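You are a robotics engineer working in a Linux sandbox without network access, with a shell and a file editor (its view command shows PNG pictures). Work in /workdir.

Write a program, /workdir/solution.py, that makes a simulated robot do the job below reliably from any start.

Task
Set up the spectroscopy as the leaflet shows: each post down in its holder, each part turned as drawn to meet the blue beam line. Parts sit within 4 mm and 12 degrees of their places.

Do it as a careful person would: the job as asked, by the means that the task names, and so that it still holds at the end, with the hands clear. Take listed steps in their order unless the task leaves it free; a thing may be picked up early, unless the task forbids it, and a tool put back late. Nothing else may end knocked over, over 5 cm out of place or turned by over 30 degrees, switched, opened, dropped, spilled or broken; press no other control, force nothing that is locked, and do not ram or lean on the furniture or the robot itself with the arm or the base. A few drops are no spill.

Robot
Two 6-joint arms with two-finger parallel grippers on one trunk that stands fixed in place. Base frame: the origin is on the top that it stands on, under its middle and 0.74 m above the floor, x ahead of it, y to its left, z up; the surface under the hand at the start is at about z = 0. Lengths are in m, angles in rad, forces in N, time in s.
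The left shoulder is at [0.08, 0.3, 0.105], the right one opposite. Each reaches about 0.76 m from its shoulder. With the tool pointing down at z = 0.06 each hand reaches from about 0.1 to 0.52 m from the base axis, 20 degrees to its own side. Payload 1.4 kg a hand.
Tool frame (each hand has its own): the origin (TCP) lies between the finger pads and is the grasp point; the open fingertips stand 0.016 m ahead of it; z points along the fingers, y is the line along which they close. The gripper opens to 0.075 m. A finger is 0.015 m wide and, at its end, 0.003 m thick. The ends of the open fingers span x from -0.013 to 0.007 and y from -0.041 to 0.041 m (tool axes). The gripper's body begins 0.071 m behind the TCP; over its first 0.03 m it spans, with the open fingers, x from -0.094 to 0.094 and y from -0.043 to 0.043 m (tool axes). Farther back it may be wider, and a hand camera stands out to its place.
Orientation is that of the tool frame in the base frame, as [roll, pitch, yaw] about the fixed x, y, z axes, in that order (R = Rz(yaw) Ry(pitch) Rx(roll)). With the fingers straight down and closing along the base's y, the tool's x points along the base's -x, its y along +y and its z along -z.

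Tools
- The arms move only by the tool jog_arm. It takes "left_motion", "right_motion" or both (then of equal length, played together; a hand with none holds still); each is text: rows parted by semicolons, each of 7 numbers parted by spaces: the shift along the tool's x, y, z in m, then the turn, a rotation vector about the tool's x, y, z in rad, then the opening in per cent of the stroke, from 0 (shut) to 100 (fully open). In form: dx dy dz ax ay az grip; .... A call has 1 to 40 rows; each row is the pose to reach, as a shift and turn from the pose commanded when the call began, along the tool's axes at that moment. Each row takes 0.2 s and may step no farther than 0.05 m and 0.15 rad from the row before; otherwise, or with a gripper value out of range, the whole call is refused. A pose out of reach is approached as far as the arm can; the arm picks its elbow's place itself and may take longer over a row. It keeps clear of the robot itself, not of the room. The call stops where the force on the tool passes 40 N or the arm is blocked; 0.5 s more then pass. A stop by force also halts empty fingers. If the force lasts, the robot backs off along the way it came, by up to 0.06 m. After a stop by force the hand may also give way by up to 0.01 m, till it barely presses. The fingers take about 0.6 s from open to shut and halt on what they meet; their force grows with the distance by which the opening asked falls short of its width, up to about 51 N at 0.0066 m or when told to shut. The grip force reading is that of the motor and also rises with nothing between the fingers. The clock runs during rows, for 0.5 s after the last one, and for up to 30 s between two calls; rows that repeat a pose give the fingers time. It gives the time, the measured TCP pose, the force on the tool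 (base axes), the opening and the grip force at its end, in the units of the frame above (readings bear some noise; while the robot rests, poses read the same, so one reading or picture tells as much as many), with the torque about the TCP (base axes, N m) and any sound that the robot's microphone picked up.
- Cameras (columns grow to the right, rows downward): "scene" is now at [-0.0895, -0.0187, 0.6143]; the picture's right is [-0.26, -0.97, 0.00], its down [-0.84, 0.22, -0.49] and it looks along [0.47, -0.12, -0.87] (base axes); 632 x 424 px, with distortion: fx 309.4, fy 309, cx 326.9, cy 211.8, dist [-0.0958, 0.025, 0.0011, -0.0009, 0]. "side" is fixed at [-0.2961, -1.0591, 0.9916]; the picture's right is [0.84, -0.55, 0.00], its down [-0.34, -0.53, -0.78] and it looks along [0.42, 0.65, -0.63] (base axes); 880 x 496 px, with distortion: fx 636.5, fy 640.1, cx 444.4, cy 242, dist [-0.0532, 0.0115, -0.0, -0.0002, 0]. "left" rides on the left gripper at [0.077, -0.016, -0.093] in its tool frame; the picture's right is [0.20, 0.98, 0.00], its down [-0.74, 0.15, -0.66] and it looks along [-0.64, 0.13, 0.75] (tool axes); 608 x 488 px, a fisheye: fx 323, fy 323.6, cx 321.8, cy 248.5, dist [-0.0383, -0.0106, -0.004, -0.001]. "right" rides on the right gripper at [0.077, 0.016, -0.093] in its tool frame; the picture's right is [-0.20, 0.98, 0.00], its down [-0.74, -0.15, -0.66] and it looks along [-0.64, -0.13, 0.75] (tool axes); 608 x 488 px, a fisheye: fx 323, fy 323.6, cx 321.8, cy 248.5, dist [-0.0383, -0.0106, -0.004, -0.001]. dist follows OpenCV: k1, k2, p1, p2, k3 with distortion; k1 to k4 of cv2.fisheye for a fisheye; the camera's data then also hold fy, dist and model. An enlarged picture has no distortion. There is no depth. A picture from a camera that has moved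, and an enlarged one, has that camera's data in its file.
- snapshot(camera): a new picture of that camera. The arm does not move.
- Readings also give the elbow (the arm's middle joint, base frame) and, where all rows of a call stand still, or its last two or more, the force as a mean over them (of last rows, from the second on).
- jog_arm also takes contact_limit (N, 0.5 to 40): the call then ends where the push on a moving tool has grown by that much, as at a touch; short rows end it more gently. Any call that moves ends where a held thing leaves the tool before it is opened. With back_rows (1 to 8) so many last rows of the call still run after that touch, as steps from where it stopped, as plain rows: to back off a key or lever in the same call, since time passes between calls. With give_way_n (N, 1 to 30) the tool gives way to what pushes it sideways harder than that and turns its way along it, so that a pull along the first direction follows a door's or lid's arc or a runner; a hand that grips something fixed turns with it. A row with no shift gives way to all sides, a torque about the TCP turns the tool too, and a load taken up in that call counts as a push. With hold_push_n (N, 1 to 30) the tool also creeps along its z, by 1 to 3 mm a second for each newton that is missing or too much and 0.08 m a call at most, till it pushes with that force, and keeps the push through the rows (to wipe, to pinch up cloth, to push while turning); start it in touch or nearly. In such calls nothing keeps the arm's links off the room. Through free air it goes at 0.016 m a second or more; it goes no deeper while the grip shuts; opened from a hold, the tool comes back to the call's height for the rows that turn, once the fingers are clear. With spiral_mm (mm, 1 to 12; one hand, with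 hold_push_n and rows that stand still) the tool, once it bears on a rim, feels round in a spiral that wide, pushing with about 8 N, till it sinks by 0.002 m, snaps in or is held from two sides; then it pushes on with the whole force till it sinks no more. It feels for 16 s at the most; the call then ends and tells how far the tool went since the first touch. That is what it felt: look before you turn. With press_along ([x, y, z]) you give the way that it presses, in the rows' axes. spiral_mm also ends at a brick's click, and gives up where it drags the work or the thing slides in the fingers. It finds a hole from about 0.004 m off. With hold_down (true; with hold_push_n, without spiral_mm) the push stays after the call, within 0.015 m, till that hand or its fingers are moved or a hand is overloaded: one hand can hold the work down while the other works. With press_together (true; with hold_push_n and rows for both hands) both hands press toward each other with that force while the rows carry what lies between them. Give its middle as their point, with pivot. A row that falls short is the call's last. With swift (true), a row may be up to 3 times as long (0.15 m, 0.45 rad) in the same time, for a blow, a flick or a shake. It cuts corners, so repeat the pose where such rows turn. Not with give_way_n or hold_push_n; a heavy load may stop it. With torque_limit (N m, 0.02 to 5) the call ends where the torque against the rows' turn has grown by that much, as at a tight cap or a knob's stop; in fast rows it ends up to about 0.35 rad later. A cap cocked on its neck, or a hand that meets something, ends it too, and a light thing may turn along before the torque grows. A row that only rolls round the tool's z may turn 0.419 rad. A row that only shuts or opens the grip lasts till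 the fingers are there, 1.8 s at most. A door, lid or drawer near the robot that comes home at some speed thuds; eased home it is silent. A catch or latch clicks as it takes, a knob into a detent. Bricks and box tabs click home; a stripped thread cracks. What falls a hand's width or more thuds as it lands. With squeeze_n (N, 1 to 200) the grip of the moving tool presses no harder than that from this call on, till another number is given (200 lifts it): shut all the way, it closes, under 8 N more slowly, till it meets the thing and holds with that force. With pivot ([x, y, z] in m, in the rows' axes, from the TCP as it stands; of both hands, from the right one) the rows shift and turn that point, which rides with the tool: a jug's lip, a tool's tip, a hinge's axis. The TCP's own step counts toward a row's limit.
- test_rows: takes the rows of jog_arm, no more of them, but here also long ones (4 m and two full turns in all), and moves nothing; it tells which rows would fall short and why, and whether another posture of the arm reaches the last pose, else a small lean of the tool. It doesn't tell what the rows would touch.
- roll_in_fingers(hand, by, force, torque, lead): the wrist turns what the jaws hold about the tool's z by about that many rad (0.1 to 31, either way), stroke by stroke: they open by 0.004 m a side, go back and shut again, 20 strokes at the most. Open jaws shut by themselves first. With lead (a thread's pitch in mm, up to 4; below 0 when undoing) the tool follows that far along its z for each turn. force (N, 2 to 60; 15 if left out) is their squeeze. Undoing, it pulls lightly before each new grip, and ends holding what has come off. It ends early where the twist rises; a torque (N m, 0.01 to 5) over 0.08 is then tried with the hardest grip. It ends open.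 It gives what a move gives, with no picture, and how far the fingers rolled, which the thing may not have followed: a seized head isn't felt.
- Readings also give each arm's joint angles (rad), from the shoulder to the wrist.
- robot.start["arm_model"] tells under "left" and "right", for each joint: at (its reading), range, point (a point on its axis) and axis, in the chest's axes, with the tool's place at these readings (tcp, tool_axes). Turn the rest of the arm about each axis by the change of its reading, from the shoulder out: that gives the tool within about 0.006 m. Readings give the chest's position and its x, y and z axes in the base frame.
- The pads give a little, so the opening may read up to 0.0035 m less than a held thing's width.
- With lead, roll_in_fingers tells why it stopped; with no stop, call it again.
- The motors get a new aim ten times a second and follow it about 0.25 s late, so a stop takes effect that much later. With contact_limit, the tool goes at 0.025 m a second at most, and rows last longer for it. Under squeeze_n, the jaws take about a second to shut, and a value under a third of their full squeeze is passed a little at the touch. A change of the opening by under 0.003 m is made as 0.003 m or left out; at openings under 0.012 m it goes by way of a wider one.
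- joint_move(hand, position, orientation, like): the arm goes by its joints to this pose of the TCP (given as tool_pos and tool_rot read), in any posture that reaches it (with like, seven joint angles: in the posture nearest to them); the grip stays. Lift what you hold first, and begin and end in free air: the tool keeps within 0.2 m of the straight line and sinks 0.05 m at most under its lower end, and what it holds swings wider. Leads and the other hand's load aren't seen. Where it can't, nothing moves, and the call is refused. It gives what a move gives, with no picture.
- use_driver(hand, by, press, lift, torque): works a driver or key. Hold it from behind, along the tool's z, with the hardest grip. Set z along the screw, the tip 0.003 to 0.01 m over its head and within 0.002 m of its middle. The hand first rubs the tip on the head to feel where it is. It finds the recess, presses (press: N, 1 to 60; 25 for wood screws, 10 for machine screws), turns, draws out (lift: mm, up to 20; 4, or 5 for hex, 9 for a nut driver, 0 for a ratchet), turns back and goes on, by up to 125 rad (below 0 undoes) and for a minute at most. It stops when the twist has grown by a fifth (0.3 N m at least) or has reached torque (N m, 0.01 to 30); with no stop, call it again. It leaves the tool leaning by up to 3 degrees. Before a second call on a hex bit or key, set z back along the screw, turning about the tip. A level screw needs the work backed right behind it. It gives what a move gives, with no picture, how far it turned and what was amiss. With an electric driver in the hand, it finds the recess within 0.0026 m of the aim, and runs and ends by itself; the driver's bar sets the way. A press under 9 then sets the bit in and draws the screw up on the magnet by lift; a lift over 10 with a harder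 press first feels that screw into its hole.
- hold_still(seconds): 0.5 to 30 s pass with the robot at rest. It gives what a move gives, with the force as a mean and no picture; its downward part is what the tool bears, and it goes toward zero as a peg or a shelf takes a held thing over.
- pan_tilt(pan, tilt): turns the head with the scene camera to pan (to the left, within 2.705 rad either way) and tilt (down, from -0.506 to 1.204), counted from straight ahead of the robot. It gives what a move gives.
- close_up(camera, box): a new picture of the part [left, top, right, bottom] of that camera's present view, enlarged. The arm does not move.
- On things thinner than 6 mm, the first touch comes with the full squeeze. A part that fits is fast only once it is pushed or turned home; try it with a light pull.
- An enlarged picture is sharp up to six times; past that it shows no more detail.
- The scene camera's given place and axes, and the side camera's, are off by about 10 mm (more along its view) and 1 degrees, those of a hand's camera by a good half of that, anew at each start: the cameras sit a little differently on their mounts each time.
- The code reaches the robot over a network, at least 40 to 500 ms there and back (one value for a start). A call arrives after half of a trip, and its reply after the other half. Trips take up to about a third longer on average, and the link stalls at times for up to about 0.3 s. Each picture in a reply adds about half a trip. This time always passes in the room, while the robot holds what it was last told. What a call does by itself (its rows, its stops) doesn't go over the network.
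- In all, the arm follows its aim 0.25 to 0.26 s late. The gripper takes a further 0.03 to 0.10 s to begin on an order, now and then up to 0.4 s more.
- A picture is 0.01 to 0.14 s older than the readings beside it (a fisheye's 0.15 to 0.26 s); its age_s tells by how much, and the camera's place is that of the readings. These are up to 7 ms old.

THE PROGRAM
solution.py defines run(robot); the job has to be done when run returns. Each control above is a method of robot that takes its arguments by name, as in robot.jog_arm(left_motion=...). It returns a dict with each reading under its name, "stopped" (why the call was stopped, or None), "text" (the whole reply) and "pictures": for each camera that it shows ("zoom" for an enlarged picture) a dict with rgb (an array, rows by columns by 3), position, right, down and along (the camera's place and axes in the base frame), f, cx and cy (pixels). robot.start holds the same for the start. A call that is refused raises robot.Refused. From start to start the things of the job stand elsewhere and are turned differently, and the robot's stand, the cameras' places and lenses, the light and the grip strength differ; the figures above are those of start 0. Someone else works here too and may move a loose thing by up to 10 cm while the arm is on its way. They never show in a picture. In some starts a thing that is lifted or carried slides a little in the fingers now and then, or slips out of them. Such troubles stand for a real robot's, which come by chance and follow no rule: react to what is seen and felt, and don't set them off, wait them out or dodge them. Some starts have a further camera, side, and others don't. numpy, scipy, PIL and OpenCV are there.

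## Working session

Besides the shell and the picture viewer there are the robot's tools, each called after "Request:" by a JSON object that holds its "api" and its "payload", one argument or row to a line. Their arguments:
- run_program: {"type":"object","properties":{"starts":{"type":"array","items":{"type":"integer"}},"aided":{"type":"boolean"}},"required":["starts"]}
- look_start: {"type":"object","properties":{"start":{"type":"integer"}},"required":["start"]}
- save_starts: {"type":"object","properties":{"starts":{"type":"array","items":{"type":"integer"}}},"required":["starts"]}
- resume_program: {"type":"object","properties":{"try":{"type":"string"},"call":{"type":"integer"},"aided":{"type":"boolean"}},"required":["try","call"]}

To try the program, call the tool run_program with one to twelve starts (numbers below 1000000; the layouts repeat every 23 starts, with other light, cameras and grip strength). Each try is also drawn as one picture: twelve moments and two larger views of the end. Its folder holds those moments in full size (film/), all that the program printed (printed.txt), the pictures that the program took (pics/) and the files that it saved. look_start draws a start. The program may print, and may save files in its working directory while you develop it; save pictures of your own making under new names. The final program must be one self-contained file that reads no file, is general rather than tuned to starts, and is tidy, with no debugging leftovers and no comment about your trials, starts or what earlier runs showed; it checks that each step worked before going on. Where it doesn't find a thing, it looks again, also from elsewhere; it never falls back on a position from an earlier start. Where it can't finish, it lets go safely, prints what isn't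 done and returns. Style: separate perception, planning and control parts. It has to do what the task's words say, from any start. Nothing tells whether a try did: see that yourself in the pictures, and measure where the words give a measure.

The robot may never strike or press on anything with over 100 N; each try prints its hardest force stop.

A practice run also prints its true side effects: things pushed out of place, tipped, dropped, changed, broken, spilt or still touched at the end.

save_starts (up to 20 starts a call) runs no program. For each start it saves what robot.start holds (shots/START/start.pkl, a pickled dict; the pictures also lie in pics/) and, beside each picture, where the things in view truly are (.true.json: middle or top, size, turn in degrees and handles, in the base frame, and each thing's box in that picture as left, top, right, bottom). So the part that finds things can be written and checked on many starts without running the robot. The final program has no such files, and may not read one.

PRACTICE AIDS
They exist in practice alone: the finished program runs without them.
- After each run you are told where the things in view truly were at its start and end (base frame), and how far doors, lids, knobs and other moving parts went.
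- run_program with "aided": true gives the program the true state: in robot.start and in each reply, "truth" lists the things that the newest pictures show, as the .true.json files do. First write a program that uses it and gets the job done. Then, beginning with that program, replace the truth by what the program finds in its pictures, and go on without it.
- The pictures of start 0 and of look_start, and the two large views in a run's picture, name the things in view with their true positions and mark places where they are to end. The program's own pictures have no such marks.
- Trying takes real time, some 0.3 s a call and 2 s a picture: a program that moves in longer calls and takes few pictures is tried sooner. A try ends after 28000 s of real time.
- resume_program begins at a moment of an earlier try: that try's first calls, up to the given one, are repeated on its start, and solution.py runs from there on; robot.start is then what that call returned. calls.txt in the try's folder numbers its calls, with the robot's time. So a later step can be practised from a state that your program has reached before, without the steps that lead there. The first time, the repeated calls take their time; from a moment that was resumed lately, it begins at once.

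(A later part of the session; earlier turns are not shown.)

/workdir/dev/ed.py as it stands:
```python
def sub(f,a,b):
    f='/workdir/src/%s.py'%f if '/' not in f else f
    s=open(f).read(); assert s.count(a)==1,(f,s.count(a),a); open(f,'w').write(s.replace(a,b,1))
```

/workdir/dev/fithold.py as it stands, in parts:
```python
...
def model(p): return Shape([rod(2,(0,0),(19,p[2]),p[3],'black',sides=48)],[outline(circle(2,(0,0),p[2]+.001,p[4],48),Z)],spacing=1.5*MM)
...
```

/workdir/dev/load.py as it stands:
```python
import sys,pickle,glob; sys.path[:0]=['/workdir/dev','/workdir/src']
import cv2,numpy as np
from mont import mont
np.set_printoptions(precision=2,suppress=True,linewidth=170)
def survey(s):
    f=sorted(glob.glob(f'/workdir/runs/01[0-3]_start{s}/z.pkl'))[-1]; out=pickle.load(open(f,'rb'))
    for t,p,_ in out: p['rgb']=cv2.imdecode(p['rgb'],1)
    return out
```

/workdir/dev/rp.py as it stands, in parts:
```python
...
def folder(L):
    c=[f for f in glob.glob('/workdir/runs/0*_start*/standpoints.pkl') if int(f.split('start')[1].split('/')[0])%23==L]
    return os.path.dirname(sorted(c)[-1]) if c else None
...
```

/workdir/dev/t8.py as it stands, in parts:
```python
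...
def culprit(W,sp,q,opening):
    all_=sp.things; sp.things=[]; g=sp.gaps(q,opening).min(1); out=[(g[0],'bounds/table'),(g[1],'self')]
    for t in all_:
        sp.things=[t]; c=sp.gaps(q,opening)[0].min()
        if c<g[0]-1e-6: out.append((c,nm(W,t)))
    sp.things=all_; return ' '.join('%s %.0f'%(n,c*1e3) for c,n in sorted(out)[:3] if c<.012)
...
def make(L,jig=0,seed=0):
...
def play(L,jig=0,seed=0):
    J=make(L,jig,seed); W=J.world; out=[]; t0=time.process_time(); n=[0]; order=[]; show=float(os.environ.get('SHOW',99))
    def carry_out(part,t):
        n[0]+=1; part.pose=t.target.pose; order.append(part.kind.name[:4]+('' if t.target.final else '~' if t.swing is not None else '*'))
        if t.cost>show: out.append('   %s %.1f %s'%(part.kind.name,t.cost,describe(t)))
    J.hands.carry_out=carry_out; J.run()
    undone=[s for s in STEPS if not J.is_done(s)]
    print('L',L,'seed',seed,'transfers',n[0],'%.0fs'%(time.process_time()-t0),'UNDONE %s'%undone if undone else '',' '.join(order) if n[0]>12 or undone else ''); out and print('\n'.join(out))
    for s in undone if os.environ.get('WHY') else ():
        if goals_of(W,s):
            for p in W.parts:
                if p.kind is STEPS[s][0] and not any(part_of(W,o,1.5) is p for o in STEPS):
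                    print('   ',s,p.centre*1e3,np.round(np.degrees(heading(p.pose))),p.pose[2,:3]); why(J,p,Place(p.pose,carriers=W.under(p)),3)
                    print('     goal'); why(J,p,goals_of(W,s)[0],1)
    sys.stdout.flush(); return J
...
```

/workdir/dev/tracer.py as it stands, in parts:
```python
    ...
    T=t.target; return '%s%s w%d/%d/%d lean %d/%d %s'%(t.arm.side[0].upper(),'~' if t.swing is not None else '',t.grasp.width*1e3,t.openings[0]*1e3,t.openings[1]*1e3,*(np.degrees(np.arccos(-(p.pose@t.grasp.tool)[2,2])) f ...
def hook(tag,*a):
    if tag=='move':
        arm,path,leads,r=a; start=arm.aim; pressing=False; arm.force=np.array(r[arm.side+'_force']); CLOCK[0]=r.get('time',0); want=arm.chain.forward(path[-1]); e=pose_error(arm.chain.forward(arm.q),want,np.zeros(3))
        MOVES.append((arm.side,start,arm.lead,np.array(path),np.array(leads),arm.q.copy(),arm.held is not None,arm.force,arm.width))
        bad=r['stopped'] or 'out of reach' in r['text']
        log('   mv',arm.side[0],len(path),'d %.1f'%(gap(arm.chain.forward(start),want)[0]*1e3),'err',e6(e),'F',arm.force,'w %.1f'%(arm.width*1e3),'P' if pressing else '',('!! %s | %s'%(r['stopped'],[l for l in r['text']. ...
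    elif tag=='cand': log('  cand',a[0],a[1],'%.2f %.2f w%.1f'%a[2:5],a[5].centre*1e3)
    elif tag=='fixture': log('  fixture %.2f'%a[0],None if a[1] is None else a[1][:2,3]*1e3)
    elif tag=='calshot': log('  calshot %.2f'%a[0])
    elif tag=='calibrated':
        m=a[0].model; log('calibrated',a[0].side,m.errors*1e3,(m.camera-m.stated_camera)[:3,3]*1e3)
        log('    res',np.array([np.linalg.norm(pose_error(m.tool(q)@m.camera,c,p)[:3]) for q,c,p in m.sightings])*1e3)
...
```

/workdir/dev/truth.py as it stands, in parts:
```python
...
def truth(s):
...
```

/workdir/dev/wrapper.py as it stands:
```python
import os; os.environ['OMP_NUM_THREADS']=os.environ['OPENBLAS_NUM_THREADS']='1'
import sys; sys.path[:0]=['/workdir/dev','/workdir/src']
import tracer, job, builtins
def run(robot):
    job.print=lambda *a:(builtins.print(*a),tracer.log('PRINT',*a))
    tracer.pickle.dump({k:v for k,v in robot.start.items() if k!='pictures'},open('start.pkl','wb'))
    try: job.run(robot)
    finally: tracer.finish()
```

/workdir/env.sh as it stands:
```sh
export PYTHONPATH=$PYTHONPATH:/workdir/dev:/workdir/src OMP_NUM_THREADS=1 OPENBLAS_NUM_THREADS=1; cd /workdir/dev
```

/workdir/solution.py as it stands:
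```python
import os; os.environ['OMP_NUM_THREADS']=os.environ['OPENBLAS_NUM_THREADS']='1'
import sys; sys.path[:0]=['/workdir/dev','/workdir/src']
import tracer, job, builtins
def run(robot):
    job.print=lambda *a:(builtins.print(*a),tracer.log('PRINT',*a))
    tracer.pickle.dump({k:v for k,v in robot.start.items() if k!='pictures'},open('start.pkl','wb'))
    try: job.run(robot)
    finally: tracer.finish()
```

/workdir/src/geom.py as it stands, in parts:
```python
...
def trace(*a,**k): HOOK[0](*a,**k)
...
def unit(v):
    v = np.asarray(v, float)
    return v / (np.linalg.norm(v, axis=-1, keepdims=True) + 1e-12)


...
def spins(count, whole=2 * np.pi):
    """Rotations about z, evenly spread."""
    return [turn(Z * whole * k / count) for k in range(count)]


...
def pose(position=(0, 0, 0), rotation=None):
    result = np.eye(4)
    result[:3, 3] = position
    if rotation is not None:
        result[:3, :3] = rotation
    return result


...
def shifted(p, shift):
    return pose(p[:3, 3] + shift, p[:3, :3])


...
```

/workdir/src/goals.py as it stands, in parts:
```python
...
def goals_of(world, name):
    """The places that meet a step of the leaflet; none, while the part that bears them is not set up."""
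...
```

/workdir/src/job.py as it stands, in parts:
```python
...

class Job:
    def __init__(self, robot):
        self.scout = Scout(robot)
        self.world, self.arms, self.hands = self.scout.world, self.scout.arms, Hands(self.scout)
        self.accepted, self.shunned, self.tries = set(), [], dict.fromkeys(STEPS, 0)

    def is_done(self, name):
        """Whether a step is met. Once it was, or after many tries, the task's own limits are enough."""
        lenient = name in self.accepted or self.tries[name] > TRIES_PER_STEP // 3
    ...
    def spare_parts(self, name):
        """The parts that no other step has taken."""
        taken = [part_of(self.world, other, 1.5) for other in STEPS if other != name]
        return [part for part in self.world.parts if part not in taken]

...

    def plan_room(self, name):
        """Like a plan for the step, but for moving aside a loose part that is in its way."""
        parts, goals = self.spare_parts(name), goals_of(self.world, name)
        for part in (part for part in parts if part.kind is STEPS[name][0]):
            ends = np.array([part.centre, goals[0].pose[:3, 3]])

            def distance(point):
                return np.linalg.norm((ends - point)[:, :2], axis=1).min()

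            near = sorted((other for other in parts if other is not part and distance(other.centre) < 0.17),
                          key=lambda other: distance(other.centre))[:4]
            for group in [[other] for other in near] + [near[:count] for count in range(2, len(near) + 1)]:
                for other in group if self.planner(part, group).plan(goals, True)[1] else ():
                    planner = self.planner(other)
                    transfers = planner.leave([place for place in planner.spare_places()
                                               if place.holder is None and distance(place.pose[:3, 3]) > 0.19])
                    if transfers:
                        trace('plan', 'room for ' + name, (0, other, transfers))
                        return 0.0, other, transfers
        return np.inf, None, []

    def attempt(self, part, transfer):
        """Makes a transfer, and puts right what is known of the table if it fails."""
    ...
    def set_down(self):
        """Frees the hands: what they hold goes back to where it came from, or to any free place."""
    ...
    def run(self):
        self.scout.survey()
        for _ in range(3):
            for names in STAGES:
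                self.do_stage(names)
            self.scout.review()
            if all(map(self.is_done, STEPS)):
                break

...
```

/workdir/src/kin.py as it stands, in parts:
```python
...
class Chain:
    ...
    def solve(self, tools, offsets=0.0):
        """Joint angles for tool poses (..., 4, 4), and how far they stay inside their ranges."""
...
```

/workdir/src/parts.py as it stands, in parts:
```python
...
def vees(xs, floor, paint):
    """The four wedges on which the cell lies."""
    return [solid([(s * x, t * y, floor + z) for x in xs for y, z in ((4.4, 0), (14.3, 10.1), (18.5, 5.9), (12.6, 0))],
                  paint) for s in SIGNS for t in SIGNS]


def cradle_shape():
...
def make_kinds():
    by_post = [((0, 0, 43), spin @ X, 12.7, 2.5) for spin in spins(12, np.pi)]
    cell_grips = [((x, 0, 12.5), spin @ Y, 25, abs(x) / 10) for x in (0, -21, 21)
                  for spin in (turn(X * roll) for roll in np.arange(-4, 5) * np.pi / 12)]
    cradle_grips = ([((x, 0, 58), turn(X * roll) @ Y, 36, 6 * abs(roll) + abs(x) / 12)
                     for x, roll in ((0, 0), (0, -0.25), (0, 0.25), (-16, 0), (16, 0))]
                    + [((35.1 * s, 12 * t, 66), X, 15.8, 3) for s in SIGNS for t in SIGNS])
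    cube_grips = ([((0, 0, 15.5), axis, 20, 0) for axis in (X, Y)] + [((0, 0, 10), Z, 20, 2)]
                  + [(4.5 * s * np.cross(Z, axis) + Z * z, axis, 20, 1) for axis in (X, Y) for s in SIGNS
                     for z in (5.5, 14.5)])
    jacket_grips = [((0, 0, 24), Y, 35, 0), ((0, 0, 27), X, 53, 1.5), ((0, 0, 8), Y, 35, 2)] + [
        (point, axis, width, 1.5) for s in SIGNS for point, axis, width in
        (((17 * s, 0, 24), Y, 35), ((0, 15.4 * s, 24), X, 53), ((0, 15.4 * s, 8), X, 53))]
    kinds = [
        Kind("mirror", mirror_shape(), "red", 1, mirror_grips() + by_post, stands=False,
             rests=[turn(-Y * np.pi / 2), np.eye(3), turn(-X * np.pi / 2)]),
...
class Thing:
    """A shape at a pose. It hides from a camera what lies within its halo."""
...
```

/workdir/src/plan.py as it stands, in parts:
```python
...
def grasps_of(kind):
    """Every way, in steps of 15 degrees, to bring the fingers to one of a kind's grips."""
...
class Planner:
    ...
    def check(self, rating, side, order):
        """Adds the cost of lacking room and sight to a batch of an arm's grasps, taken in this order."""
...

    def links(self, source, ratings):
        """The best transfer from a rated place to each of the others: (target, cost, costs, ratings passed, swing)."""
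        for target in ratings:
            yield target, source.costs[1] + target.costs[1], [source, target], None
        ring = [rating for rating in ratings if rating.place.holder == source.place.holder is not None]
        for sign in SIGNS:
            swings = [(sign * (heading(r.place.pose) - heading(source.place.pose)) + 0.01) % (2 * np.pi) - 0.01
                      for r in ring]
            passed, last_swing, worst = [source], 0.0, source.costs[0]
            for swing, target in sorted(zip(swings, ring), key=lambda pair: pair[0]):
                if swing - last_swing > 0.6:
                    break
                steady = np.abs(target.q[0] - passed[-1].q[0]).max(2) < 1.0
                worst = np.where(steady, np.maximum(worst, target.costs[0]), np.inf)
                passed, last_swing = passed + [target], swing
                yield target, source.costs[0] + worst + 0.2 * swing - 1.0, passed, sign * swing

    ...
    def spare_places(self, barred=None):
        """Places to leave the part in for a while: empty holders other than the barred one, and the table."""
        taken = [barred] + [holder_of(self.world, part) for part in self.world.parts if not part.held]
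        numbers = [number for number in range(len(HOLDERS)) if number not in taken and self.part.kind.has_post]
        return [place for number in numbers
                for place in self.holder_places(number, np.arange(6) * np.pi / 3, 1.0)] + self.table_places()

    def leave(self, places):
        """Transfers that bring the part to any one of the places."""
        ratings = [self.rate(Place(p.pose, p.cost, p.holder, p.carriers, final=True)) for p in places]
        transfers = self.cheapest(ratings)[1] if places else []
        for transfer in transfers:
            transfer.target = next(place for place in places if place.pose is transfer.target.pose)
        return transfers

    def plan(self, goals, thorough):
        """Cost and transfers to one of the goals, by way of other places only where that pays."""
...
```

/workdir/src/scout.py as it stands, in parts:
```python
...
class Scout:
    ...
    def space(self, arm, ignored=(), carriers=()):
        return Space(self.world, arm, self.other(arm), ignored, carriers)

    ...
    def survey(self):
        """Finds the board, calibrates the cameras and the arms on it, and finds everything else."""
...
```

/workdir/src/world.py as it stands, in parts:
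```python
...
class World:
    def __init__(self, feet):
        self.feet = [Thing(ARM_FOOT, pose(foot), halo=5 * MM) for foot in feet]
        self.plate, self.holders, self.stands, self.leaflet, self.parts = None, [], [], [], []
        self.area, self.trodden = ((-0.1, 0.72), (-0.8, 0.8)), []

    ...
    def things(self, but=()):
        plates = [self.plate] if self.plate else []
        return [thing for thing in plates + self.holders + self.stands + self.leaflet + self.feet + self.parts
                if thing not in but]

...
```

```bash
cd /workdir; . ./env.sh; cat truth.py | head -30; cat rp.py | head -50; python - <<'EOF'
from truth import *
for s in (6,7):
    t=truth(s)
    print(s)
    for k,v in (t.items() if isinstance(t,dict) else enumerate(t)): print('  ',k,v if not isinstance(v,dict) else {a:b for a,b in v.items() if a in('middle','top','turn','size')})
EOF
```

```text
import json,glob
def truth(s):
    out=[]
    for c in ['scene','side','left','right']:
        try: t=json.load(open(f'/workdir/shots/{s}/pics/000_{c}.true.json'))['things']
        except: continue
        for o in t:
            if not any(o['name']==p['name'] and o['centre']==p['centre'] for p in out): out.append(o)
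    return out
"""replay of saved surveys"""
from load import *
from goals import *
import time,os,json
from truth import truth
def unpack(p):
    v=View.__new__(View); v.__dict__.update(p); v.rgb=cv2.imdecode(p['rgb'],1); v.open,v.openings=np.full(v.rgb.shape[:2],255,np.uint8),0; return v
def sp(x): return [unpack(v) for v in x[0]],[b if not isinstance(b,tuple) else Thing(FINGERS[b[0]],b[1],halo=1.2*MM) for b in x[1]]
def folder(L):
    c=[f for f in glob.glob('/workdir/runs/0*_start*/standpoints.pkl') if int(f.split('start')[1].split('/')[0])%23==L]
    return os.path.dirname(sorted(c)[-1]) if c else None
def world_of(d,parts=True):
    w=pickle.load(open(d+'/world0.pkl','rb')); W=World([np.array([.06,.3,0]),np.array([.06,-.3,0])]); L=int(d.split('start')[1])%23
    class R: start=pickle.load(open(d+'/start.pkl' if os.path.exists(d+'/start.pkl') else f'/workdir/shots/{L}/start.pkl','rb'))
    R.start['pictures']=pickle.load(open(f'/workdir/shots/{L}/start.pkl','rb'))['pictures']
    arms=[Arm(R,h) for h in('left','right')]; W=World([a.chain.base for a in arms])
    for a,(e,c) in zip(arms,w['models']): a.model.errors,a.model.camera=e,c; a.q=a.aim=PARK.copy()
    W.put_board(w['board']); W.stands=[Thing(STANDS[i],p) for i,p in w['stands']]; W.leaflet=[Thing(LEAFLET,p) for p in w['leaflet']]
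    if parts: W.parts=[Thing(KINDS[n].shape,p,KINDS[n]) for n,p in w['parts']]; W.trodden=[p.centre[:2] for p in W.parts]
    return arms,W
def standpoints(d): return [sp(x) for x in pickle.load(open(d+'/standpoints.pkl','rb'))]
def extras(d): return [(a,p,[sp(x) for x in xs]) for a,p,xs in pickle.load(open(d+'/extra.pkl','rb'))] if os.path.exists(d+'/extra.pkl') else []
def kind_of(o): n=o['name']; return 'stand' if 'stand' in n or 'rest' in n else 'cube table' if 'table' in n else n.split()[-1]
def compare(W,L):
    T=[o for o in truth(L) if kind_of(o) in KINDS or kind_of(o)=='stand']; out=[]; mine=[(p.kind.name,p.centre) for p in W.parts]+[('stand',s.centre) for s in W.stands]
    for n,c in mine:
        o=min([o for o in T if kind_of(o)==n],key=lambda o:np.linalg.norm(c-o['centre']),default=None)
        if o is not None and np.linalg.norm(c-o['centre'])<.02: T.remove(o)
        else: out.append('EXTRA %s %s'%(n,np.round(c*1e3)))
    return out+['MISSED %s %s'%(o['name'],np.round(np.array(o['centre'])*1e3)) for o in T]+['no leaflet']*(not W.leaflet)
if __name__=='__main__':
    import resource
    for L in map(int,sys.argv[1:]):
        d=folder(L); t=time.process_time(); arms,W=world_of(d); print(L,d[-11:],'was',compare(W,L)); W.parts=[]; S=standpoints(d)
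        find_fixtures(W,S[0][0],S[0][1][0]); find_missing(W,S[:1],S[:1],0,W.area)
        H=[h for th in (0,1) for h in find_missing(W,S[:1],S[:13],th,W.area)]; print('   hints',[(p.kind.name,round(float(s),2),np.round(p.centre*1e3).tolist()) for s,p in sorted(H,key=lambda h:-h[0]) if p.kind in dict(missing_kinds(W))][:3])
        print('   now',compare(W,L),'%.0fs'%(time.process_time()-t),resource.getrusage(0).ru_maxrss//1024,'MB',flush=True)
6
   0 {'size': [0.3, 0.225, 0.056]}
   1 {'size': [0.086, 0.036, 0.071]}
   2 {'size': [0.044, 0.052, 0.097]}
   3 {'size': [0.032, 0.032, 0.07]}
   4 {'size': [0.044, 0.052, 0.097]}
   5 {'size': [0.036, 0.027, 0.105]}
   6 {'size': [0.034, 0.04, 0.092]}
   7 {'size': [0.042, 0.015, 0.096]}
   8 {'size': [0.034, 0.013, 0.101]}
   9 {'size': [0.044, 0.052, 0.097]}
   10 {'size': [0.02, 0.02, 0.02]}
   11 {'size': [0.075, 0.025, 0.025]}
   12 {'size': [0.053, 0.035, 0.031]}
   13 {'size': [0.136, 0.206, 0.026]}
   14 {'size': [0.056, 0.038, 0.014]}
   15 {'size': [0.132, 0.12, 0.026]}
7
   0 {'size': [0.3, 0.225, 0.056]}
   1 {'size': [0.086, 0.036, 0.071]}
   2 {'size': [0.044, 0.052, 0.097]}
   3 {'size': [0.032, 0.032, 0.07]}
   4 {'size': [0.044, 0.052, 0.097]}
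   5 {'size': [0.036, 0.027, 0.105]}
   6 {'size': [0.034, 0.04, 0.092]}
   7 {'size': [0.042, 0.015, 0.096]}
   8 {'size': [0.034, 0.013, 0.101]}
   9 {'size': [0.044, 0.052, 0.097]}
   10 {'size': [0.02, 0.02, 0.02]}
   11 {'size': [0.075, 0.025, 0.025]}
   12 {'size': [0.053, 0.035, 0.031]}
   13 {'size': [0.42, 0.193, 0.265]}
   14 {'size': [0.136, 0.206, 0.026]}
   15 {'size': [0.132, 0.12, 0.026]}
```

```bash
cd /workdir; . ./env.sh; python - <<'EOF'
from rp import *
for s in (6,7):
    print(s,folder(s))
    for o in truth(s): print('  ',o['name'],np.round(np.array(o['centre'])*1e3),o.get('turn'))
EOF
```

```text
6 /workdir/runs/018_start52
   spectroscopy breadboard [ 330. -140.   28.] None
   cell cradle [593. 150.  36.] None
   red mirror [ 99. 141.  22.] None
   cube table [385.  58.  35.] None
   red mirror [ 169. -389.   22.] None
   green detector [ 480. -534.   53.] None
   blue collimator [263. 264.  46.] None
   gold waveplate [ 134. -126.   48.] None
   black iris [ 277. -341.   51.] None
   red mirror [ 262. -549.   22.] None
   polarising cube [ 439. -319.   10.] None
   vapour cell [ 607. -431.   13.] None
   heater jacket [ 422. -576.   16.] None
   optics stand [375. 135.  13.] None
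   cell rest [ 290. -425.    7.] None
   optics stand [ 408. -417.   13.] None
7 /workdir/runs/019_start53
   spectroscopy breadboard [330. 260.  28.] None
   cell cradle [600. 596.  36.] None
   red mirror [408. 645.  22.] None
   cube table [138. 642.  35.] None
   red mirror [ 293. -159.   22.] None
   green detector [413.  55.  53.] None
   blue collimator [396. 444.  46.] None
   gold waveplate [141. 431.  48.] None
   black iris [287.  46.  51.] None
   red mirror [560. -38.  22.] None
   polarising cube [472. 203.  10.] None
   vapour cell [ 75. 154.  13.] None
   heater jacket [ 402. -140.   16.] None
   spectroscopy leaflet [616. 303. 133.] None
   optics stand [375. 535.  13.] None
   optics stand [401. -17.  13.] None
```

View /workdir/shots/7/pics/000_scene.png

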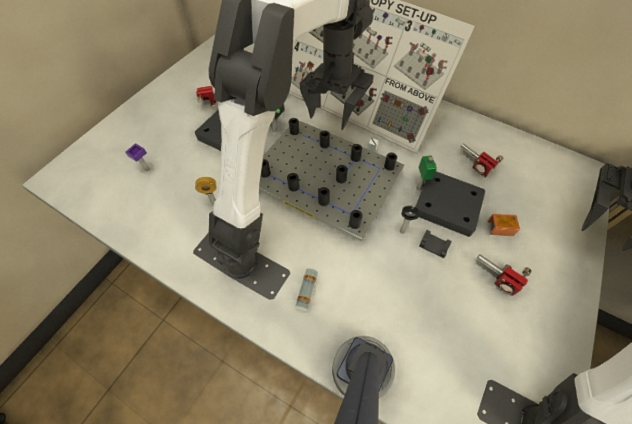

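```bash
cd /workdir; . ./env.sh; cat ../src/kin.py | sed -n 7,71p; python - <<'EOF'
from t8 import *
J=make(7); W=J.world; p=[p for p in W.parts if p.kind.name=='cradle'][0]; a=J.arms[0]
print(a.chain.limits)
rows=[]
for g in grasps_of(p.kind):
    T=p.pose@g.tool; q,m=a.model.solve(np.array([T,T@pose(-Z*BACK),shifted(T,Z*.03)]))
    if T[2,2]<0: rows.append((m.min(),int(g.width*1e3),T[:3,2].round(2),T[:3,1].round(2),m.round(2),q[0].round(2)))
for r in sorted(rows,key=lambda r:-r[0])[:8]: print(r)
EOF
```

```text
class Chain:
    """Base yaw, three pitch joints, a side joint and a roll; sizes come from the arm model."""

    def __init__(self, model, chest):
        used = [i for i, axis in enumerate(model["axis"]) if np.any(axis)]
        self.used = used
        self.at = np.array(model["at"], float)[used]
        self.limits = np.array(model["range"], float)[used]
        self.points = np.array(model["point"], float)[used] + chest
        self.axes = unit(np.array(model["axis"], float)[used])
        left, _, right = np.linalg.svd(np.array(model["tool_axes"], float).T)
        self.tool = pose(np.array(model["tcp"]) + chest, left @ right)
        self.sense = float(np.sign(self.axes[0, 2]))
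        self.base = self.points[0] * (1, 1, 0)
        p, roll_axis = self.points, self.tool[:3, 2]
        wrist = p[5] + roll_axis * np.dot(p[4] - p[5], roll_axis)
        self.shoulder = np.array([np.linalg.norm((p[1] - p[0])[:2]), p[1, 2]])
        self.lengths = [np.linalg.norm(b - a) for a, b in ((p[1], p[2]), (p[2], p[3]), (p[3], wrist))]
        self.crank = angle_between(p[2] - p[1], p[3] - p[2]) - self.at[2]
        self.wrist_in_tool = apply(inverse(self.tool), wrist)
        self.twists = np.zeros((6, 4, 4))
        self.twists[:, :3, :3] = np.cross(np.eye(3), self.axes[:, None])
        self.twists[:, :3, 3] = np.cross(self.points, self.axes)

    def forward(self, q):
        """Tool poses for joint angles (..., 6)."""
        moved = np.eye(4)
        for twist, angle in zip(self.twists, np.moveaxis(q - self.at, -1, 0)):
            angle = angle[..., None, None]
            moved = moved @ (np.eye(4) + np.sin(angle) * twist + (1 - np.cos(angle)) * (twist @ twist))
        return moved @ self.tool

    def solve(self, tools, offsets=0.0):
        """Joint angles for tool poses (..., 4, 4), and how far they stay inside their ranges."""
        tools = np.asarray(tools)
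        along, across = tools[..., :3, 2], tools[..., :3, 0]
        wrist = tools[..., :3, 3] + tools[..., :3, :3] @ self.wrist_in_tool - self.base
        azimuth = np.arctan2(wrist[..., 1], wrist[..., 0])
        out = np.stack([np.cos(azimuth), np.sin(azimuth), 0 * azimuth], -1)
        normal = np.cross(Z, out)
        side = np.arcsin(np.clip((along * normal).sum(-1), -1, 1))
        pitch = np.arctan2((along * out).sum(-1), along[..., 2]) % (2 * np.pi)
        upper, fore, last = self.lengths
        r = np.hypot(wrist[..., 0], wrist[..., 1]) - last * np.sin(pitch) - self.shoulder[0]
        z = wrist[..., 2] - last * np.cos(pitch) - self.shoulder[1]
        cosine = (r * r + z * z - upper ** 2 - fore ** 2) / (2 * upper * fore)
        bend = np.arccos(np.clip(cosine, -1, 1))
        lift = np.arctan2(r, z) - np.arctan2(fore * np.sin(bend), upper + fore * np.cos(bend))
        unrolled = np.cos(pitch)[..., None] * out - np.sin(pitch)[..., None] * Z
        roll = np.arctan2((np.cross(unrolled, across) * along).sum(-1), (unrolled * across).sum(-1))
        q = np.stack([self.sense * azimuth, lift, bend - self.crank, pitch - lift - bend + self.crank,
                      np.pi / 2 - self.sense * side, self.sense * roll], -1) - offsets
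        margin = np.minimum(q - self.limits[:, 0], self.limits[:, 1] - q).min(-1)
        margin = np.minimum(margin, 2 * np.hypot(wrist[..., 0], wrist[..., 1]) - 0.07)
        return q, np.minimum(margin, np.where(cosine < 1, bend - 0.25, 0.75 - cosine))

    def skeleton(self, q):
        """Shoulder, elbow, wrist joint and wrist centre for joint angles (..., 6)."""
        azimuth = self.sense * q[..., 0]
        out = np.stack([np.cos(azimuth), np.sin(azimuth), 0 * azimuth], -1)
        points = [self.base + self.shoulder[0] * out + self.shoulder[1] * Z]
        slopes = (q[..., 1], q[..., 1] + q[..., 2] + self.crank, q[..., 1:4].sum(-1))
        for length, slope in zip(self.lengths, slopes):
            points.append(points[-1] + length * (np.sin(slope)[..., None] * out + np.cos(slope)[..., None] * Z))
        return np.stack(points, -2)
[[-2.58  3.02]
 [-1.54  2.06]
 [ 0.03  3.05]
 [-1.54  1.54]
 [ 0.03  3.11]
 [-2.06  2.06]]
(np.float64(-0.7547070183631839), 36, array([ 0.22,  0.11, -0.97]), array([0.86, 0.44, 0.25]), array([-0.66, -0.7 , -0.75]), array([-0.43,  1.23,  0.23,  1.41,  1.6 , -1.57]))
(np.float64(-0.7569784242617672), 36, array([ 0.1 ,  0.34, -0.94]), array([-0.86, -0.44, -0.25]), array([-0.66, -0.7 , -0.76]), array([-0.49,  1.22,  0.23,  1.41,  1.85,  1.51]))
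(np.float64(-0.7601459872964547), 36, array([ 0.22,  0.11, -0.97]), array([0.86, 0.44, 0.25]), array([-0.67, -0.71, -0.76]), array([-0.42,  1.22,  0.23,  1.42,  1.6 , -1.56]))
(np.float64(-0.7625443262576179), 36, array([ 0.1 ,  0.34, -0.94]), array([-0.86, -0.44, -0.25]), array([-0.67, -0.71, -0.76]), array([-0.49,  1.22,  0.23,  1.42,  1.84,  1.51]))
(np.float64(-0.7690473168159655), 36, array([ 0.33, -0.12, -0.93]), array([0.86, 0.44, 0.25]), array([-0.67, -0.72, -0.77]), array([-0.51,  1.22,  0.23,  1.43,  1.32, -1.64]))
(np.float64(-0.774379675414768), 36, array([ 0.33, -0.12, -0.93]), array([0.86, 0.44, 0.25]), array([-0.68, -0.73, -0.77]), array([-0.51,  1.22,  0.23,  1.44,  1.32, -1.64]))
(np.float64(-0.7758819330742073), 36, array([-0.03,  0.54, -0.84]), array([-0.86, -0.44, -0.25]), array([-0.68, -0.74, -0.78]), array([-0.41,  1.24,  0.23,  1.43,  2.13,  1.6 ]))
(np.float64(-0.7817306060412561), 36, array([ 0.22,  0.11, -0.97]), array([-0.86, -0.44, -0.25]), array([-0.69, -0.73, -0.78]), array([-0.57,  1.23,  0.23,  1.41,  1.56,  1.44]))
```

```bash
cd /workdir; . ./env.sh
cat > /tmp/e1.py <<'EOF'
from ed import sub
sub('parts','''for s in SIGNS for t in SIGNS])
    cube_grips''','''for s in SIGNS for t in SIGNS]
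                    + [((0, 0, 22), spin @ X, 12.7, 4) for spin in spins(12, np.pi)])
    cube_grips''')
sub('world','''        self.area, self.trodden = ((-0.1, 0.72), (-0.8, 0.8)), []''','''        self.area, self.trodden, self.foreseen = ((-0.1, 0.72), (-0.8, 0.8)), [], []''')
sub('world','''        plates = [self.plate] if self.plate else []
        return [thing for thing in plates + self.holders + self.stands + self.leaflet + self.feet + self.parts
                if thing not in but]''','''        fixtures = ([self.plate] if self.plate else []) + self.holders + self.stands + self.leaflet + self.feet
        return [thing for thing in fixtures + self.parts + self.foreseen if thing not in but]''')
sub('job','''    def plan_room(self, name):
        """Like a plan for the step, but for moving aside a loose part that is in its way."""
        parts, goals = self.spare_parts(name), goals_of(self.world, name)
        for part in (part for part in parts if part.kind is STEPS[name][0]):
            ends = np.array([part.centre, goals[0].pose[:3, 3]])

            def distance(point):
                return np.linalg.norm((ends - point)[:, :2], axis=1).min()

            near = sorted((other for other in parts if other is not part and distance(other.centre) < 0.17),
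                          key=lambda other: distance(other.centre))[:4]
            for group in [[other] for other in near] + [near[:count] for count in range(2, len(near) + 1)]:
                for other in group if self.planner(part, group).plan(goals, True)[1] else ():
                    planner = self.planner(other)
                    transfers = planner.leave([place for place in planner.spare_places()
                                               if place.holder is None and distance(place.pose[:3, 3]) > 0.19])
                    if transfers:
                        trace('plan', 'room for ' + name, (0, other, transfers))
                        return 0.0, other, transfers
        return np.inf, None, []
''','''    def plan_aside(self, part, points):
        """A plan for leaving a part somewhere else, well away from the points."""
        planner = self.planner(part)
        places = [place for place in planner.spare_places() if distance_to(points, place.pose[:3, 3]) > 0.15]
        transfers = planner.leave(places)
        return sum(transfer.cost for transfer in transfers) if transfers else np.inf, part, transfers

    def plan_room(self, name):
        """A plan for moving aside a part that is in the way of a step, a loose one if that will do."""
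        spare, goals = self.spare_parts(name), goals_of(self.world, name)
        for others in (spare, self.world.parts):
            for part in (part for part in spare if part.kind is STEPS[name][0]):
                ends = [part.centre, goals[0].pose[:3, 3]]
                near = sorted((other for other in others if other is not part and other not in goals[0].carriers
                               and distance_to(ends, other.centre) < 0.14),
                              key=lambda other: distance_to(ends, other.centre))[:4]
                for group in [[other] for other in near] + [near[:count] for count in range(2, len(near) + 1)]:
                    for other in group if self.planner(part, group).plan(goals, True)[1] else ():
                        if (plan := self.plan_aside(other, ends))[2]:
                            trace('plan', 'room for ' + name, plan)
                            return plan
        return np.inf, None, []

    def forestall(self):
        """Moves aside, while there is room, any part that those set up before it would hem in."""
        world, seats = self.world, [holder.centre for holder in self.world.holders]
        for part in [part for part in world.parts if distance_to(seats, part.centre) < 0.14]:
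            last = max(number for number, step in enumerate(STEPS.values()) if step[0] is part.kind)
            world.foreseen = [Thing(kind.shape, goals_of(world, name)[0].pose)
                              for name, (kind, _, _) in list(STEPS.items())[:last] if kind.has_post]
            later, world.foreseen = self.plan_aside(part, seats), []
            cost, _, transfers = self.plan_aside(part, seats)
            trace('plan', 'early %s, later %.1f, now' % (part.kind.name, later[0]), (cost, part, transfers))
            if later[0] > cost + 8 and part in world.parts:
                self.attempt(part, transfers[0])
                self.set_down()
''')
sub('job','''        self.scout.survey()
''','''        self.scout.survey()
        self.forestall()
''')
sub('job','''class Job:''','''def distance_to(points, point):
    """Distance from a point to the nearest of the points, seen from above."""
    return np.linalg.norm((np.array(points) - point)[:, :2], axis=1).min()


class Job:''')
EOF
python /tmp/e1.py; cat >> t8.py <<'EOF'
EOF
python - <<'EOF'
from ed import sub
sub('/workdir/dev/t8.py',"    J.hands.carry_out=carry_out;","""    def hook(tag,*a):
        if tag=='plan' and (os.environ.get('PL') or 'room' in a[0]): out.append('   PLAN %s %.1f %s'%(a[0],a[1][0],', '.join(map(describe,a[1][2]))))
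    HOOK[0]=hook
    J.hands.carry_out=carry_out;""")
EOF
PL=1 WHY=1 SHOW=14 timeout 560 python t8.py 6 7
```

```text
L 6 seed 0 transfers 17 6s  cube* cube* mirr crad* crad cube mirr* mirr mirr* mirr dete cube cell iris wave coll jack
   PLAN early cube table, later 16.1, now 5.0 R w32/48 lean 44/34 table
   PLAN early iris, later inf, now inf 
   PLAN early cube, later inf, now 7.5 R w20/36 lean 30/30 table
   PLAN early waveplate, later 4.3, now 4.3 L w15/31 lean 44/33 table
   PLAN end mirror 8.9 L w50/66 lean 30/60 goal
   PLAN cradle 8.8 L w36/52 lean 32/32 H1, R~ w36/52 lean 15/15 goal
   PLAN cradle 2.3 R~ w36/52 lean 15/15 goal
   PLAN cube table 4.3 R w32/48 lean 34/45 goal
   PLAN back mirror 8.7 R w50/66 lean 45/45 H3, R~ w40/56 lean 15/15 goal
   PLAN back mirror 3.7 R~ w40/56 lean 15/15 goal
   PLAN front mirror 12.7 R w50/66 lean 45/45 H4, R~ w44/60 lean 0/0 goal
   PLAN front mirror 2.5 R~ w44/60 lean 0/0 goal
   PLAN detector 4.8 R w27/43 lean 14/15 goal
   PLAN cube 5.6 R w20/36 lean 30/30 goal
   PLAN cell 5.5 R w25/41 lean 30/30 goal
   PLAN iris 3.2 R w10/26 lean 15/15 goal
   PLAN waveplate 3.3 R w15/31 lean 14/15 goal
   PLAN collimator 4.6 L w11/27 lean 15/15 goal
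   PLAN jacket 3.2 R w35/51 lean 14/15 goal
L 7 seed 0 transfers 12 5s UNDONE ['cradle', 'cell', 'jacket'] mirr* mirr cube mirr* mirr mirr* mirr dete cube iris wave coll
   PLAN early detector, later 6.4, now 3.7 L w36/52 lean 44/44 table
   PLAN early waveplate, later 6.7, now 6.7 L w12/28 lean 29/48 table
   PLAN early collimator, later inf, now inf 
   PLAN early iris, later 2.0, now 2.0 R w10/26 lean 59/35 table
   PLAN early cube, later 2.4, now 0.2 L w20/36 lean 14/15 table
   PLAN end mirror 9.2 R w50/66 lean 44/45 H4, L w44/60 lean 0/0 goal
   PLAN end mirror 3.2 L w44/60 lean 0/0 goal
   PLAN cradle inf 
   PLAN cube table 3.0 L w32/48 lean 0/0 goal
   PLAN back mirror 13.9 R w50/66 lean 44/45 H3, L w50/66 lean 30/30 goal
   PLAN back mirror 7.4 L w50/66 lean 30/30 goal
   PLAN cradle inf 
   PLAN cradle inf 
   PLAN cradle inf 
   PLAN front mirror 10.7 L w44/60 lean 15/15 table, R w50/66 lean 45/45 goal
   PLAN front mirror 5.2 R w50/66 lean 45/45 goal
   PLAN detector 3.2 L w36/52 lean 14/15 goal
   PLAN cube 6.3 L w20/36 lean 14/15 goal
   PLAN iris 3.2 L w10/26 lean 15/15 goal
   PLAN waveplate 3.4 L w15/31 lean 15/15 goal
   PLAN collimator 4.0 L w34/50 lean 0/0 goal
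   PLAN cradle inf 
   PLAN cradle inf 
   PLAN cradle inf 
   PLAN cradle inf 
   PLAN cradle inf 
   PLAN cradle inf 
   PLAN cradle inf 
   PLAN cradle inf 
    cradle [602.01 600.68  36.01] 117.0 [-0. -0.  1.]
       left 12 [ 0.05  0.87 -0.5 ] m [-0.07  0.03 -0.07] c [-57. -37. -43.] bounds/table -57
       left 12 [ 0.81 -0.53 -0.26] m [-0.14  0.04 -0.14] c [-144. -115.  -54.] bounds/table -144
       left 12 [0.74 0.67 0.  ] m [0.33 0.22 0.41] c [-277. -278. -187.] bounds/table -278
     goal
       left 36 [ 0.  0. -1.] m [0.34 0.19 0.18] c [21. 25. 25.] 
```

```bash
cd /workdir; . ./env.sh; python - <<'EOF'
from t8 import *
J=make(7); W=J.world; p=[p for p in W.parts if p.kind.name=='cradle'][0]; a=J.arms[0]
print(a.chain.lengths,a.chain.wrist_in_tool,a.chain.shoulder,a.chain.base,a.chain.crank)
out=unit((p.centre-a.chain.base)*(1,1,0))
for z in (.022,.06):
  for lean in (30,40,45,50,55,60,65,70,75):
    r=[]
    for flip in (1,-1):
        zz=out*np.sin(np.radians(lean))-Z*np.cos(np.radians(lean)); y=np.cross(Z,out)*flip
        T=pose(p.centre*(1,1,0)+Z*z,np.c_[np.cross(y,zz),y,zz])@pose(-PAD)
        q,m=a.model.solve(np.array([T,shifted(T,Z*.03)])); sp=J.scout.space(a,[p])
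        r.append((m.round(2),T[2,0].round(2),culprit(W,sp,q[:1],.03)))
    print(z,lean,r)
EOF
```

```text
[np.float64(0.2640822977785524), np.float64(0.25223754676891386), np.float64(0.0739912337175539)] [-0.04 -0.   -0.17] [0.02 0.1 ] [0.06 0.3  0.  ] -0.24021025760768433
0.022 30 [(array([-0.36, -0.44]), np.float64(-0.5), 'leaflet 11'), (array([-1.05, -1.05]), np.float64(0.5), '')]
0.022 40 [(array([0.42, 0.31]), np.float64(-0.64), 'stand 4 leaflet 10'), (array([-1.05, -1.05]), np.float64(0.64), 'stand -6 leaflet 10')]
0.022 45 [(array([0.63, 0.55]), np.float64(-0.71), 'stand -9 leaflet 11'), (array([-1.05, -1.05]), np.float64(0.71), 'stand -10 leaflet 7')]
0.022 50 [(array([0.8 , 0.74]), np.float64(-0.77), 'stand -22 leaflet 10'), (array([-1.05, -1.05]), np.float64(0.77), 'stand -15 bounds/table -0')]
0.022 55 [(array([0.93, 0.89]), np.float64(-0.82), 'bounds/table -26'), (array([-1.05, -1.05]), np.float64(0.82), 'bounds/table -30')]
0.022 60 [(array([0.9 , 0.91]), np.float64(-0.87), 'bounds/table -65'), (array([-1.05, -1.05]), np.float64(0.87), 'bounds/table -60')]
0.022 65 [(array([0.88, 0.88]), np.float64(-0.91), 'bounds/table -103'), (array([-1.05, -1.05]), np.float64(0.91), 'bounds/table -89')]
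0.022 70 [(array([0.87, 0.87]), np.float64(-0.94), 'bounds/table -141'), (array([-1.05, -1.05]), np.float64(0.94), 'bounds/table -117')]
0.022 75 [(array([0.8 , 0.85]), np.float64(-0.97), 'bounds/table -177'), (array([-1.05, -1.05]), np.float64(0.97), 'bounds/table -144')]
0.06 30 [(array([-0.46, -0.55]), np.float64(-0.5), ''), (array([-1.05, -1.05]), np.float64(0.5), '')]
0.06 40 [(array([0.27, 0.06]), np.float64(-0.64), ''), (array([-1.05, -1.05]), np.float64(0.64), '')]
0.06 45 [(array([0.53, 0.41]), np.float64(-0.71), ''), (array([-1.05, -1.05]), np.float64(0.71), '')]
0.06 50 [(array([0.72, 0.63]), np.float64(-0.77), ''), (array([-1.05, -1.05]), np.float64(0.77), 'stand 11')]
0.06 55 [(array([0.87, 0.8 ]), np.float64(-0.82), 'stand 3'), (array([-1.05, -1.05]), np.float64(0.82), 'stand 1')]
0.06 60 [(array([0.91, 0.91]), np.float64(-0.87), 'stand -10'), (array([-1.05, -1.05]), np.float64(0.87), 'stand -4 collimator 11 leaflet 12')]
0.06 65 [(array([0.89, 0.89]), np.float64(-0.91), 'stand -20 bounds/table 11'), (array([-1.05, -1.05]), np.float64(0.91), 'stand -12 collimator -6 leaflet 8')]
0.06 70 [(array([0.87, 0.87]), np.float64(-0.94), 'bounds/table -27'), (array([-1.05, -1.05]), np.float64(0.94), 'collimator -23 stand -9 bounds/table -3')]
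0.06 75 [(array([0.85, 0.85]), np.float64(-0.97), 'bounds/table -63'), (array([-1.05, -1.05]), np.float64(0.97), 'collimator -33 bounds/table -30')]
```

```bash
cd /workdir; . ./env.sh
cat > /tmp/e1.py <<'EOF'
from ed import sub
sub('parts','(35.1 * s, 12 * t, 66)','(35.1 * s, 12 * t, 72)')
sub('plan','''    def links(self, source, ratings):''','''    def cost_of_picking(self):
        while True:
            costs = self.start.costs[1]
            side, number = np.unravel_index(np.argmin(costs), costs.shape)
            if self.start.checked[side, number] or np.isinf(costs[side, number]):
                return costs[side, number]
            self.check(self.start, side, np.argsort(costs[side], kind="stable"))

    def links(self, source, ratings):''')
sub('job','''            later, world.foreseen = self.plan_aside(part, seats), []
            cost, _, transfers = self.plan_aside(part, seats)
            trace('plan', 'early %s, later %.1f, now' % (part.kind.name, later[0]), (cost, part, transfers))
            if later[0] > cost + 8 and part in world.parts:
                self.attempt(part, transfers[0])
                self.set_down()
''','''            later, world.foreseen = self.planner(part).cost_of_picking(), []
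            if later > 7 and part in world.parts:
                cost, _, transfers = self.plan_aside(part, seats)
                trace('plan', 'early %s, later %.1f, now' % (part.kind.name, later), (cost, part, transfers))
                if later > cost + 3:
                    self.attempt(part, transfers[0])
                    self.set_down()
''')
EOF
python /tmp/e1.py; PL=1 WHY=1 SHOW=14 timeout 560 python t8.py 6 7 | grep "^L\|early\|cradle"
```

```text
L 6 seed 0 transfers 17 5s  cube* mirr crad* crad cube* cube mirr* mirr mirr* mirr dete cube cell iris wave coll jack
   PLAN early cube, later inf, now 3.0 R w20/36 lean 15/15 table
   PLAN cradle 8.8 L w36/52 lean 32/32 H1, R~ w36/52 lean 15/15 goal
   PLAN cradle 2.3 R~ w36/52 lean 15/15 goal
L 7 seed 0 transfers 17 3s  mirr* mirr crad* crad cube mirr* mirr mirr* mirr dete cube cell iris wave coll jack* jack
   PLAN cradle 11.4 L w15/31 lean 45/45 H1, L~ w36/52 lean 15/15 goal
   PLAN cradle 2.4 L~ w36/52 lean 15/15 goal
```

```bash
cd /workdir
cmp solution.py dev/wrapper.py; free -m | head -2
```

```text
               total        used        free      shared  buff/cache   available
Mem:            3984         350        3405          13         455        3634
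```

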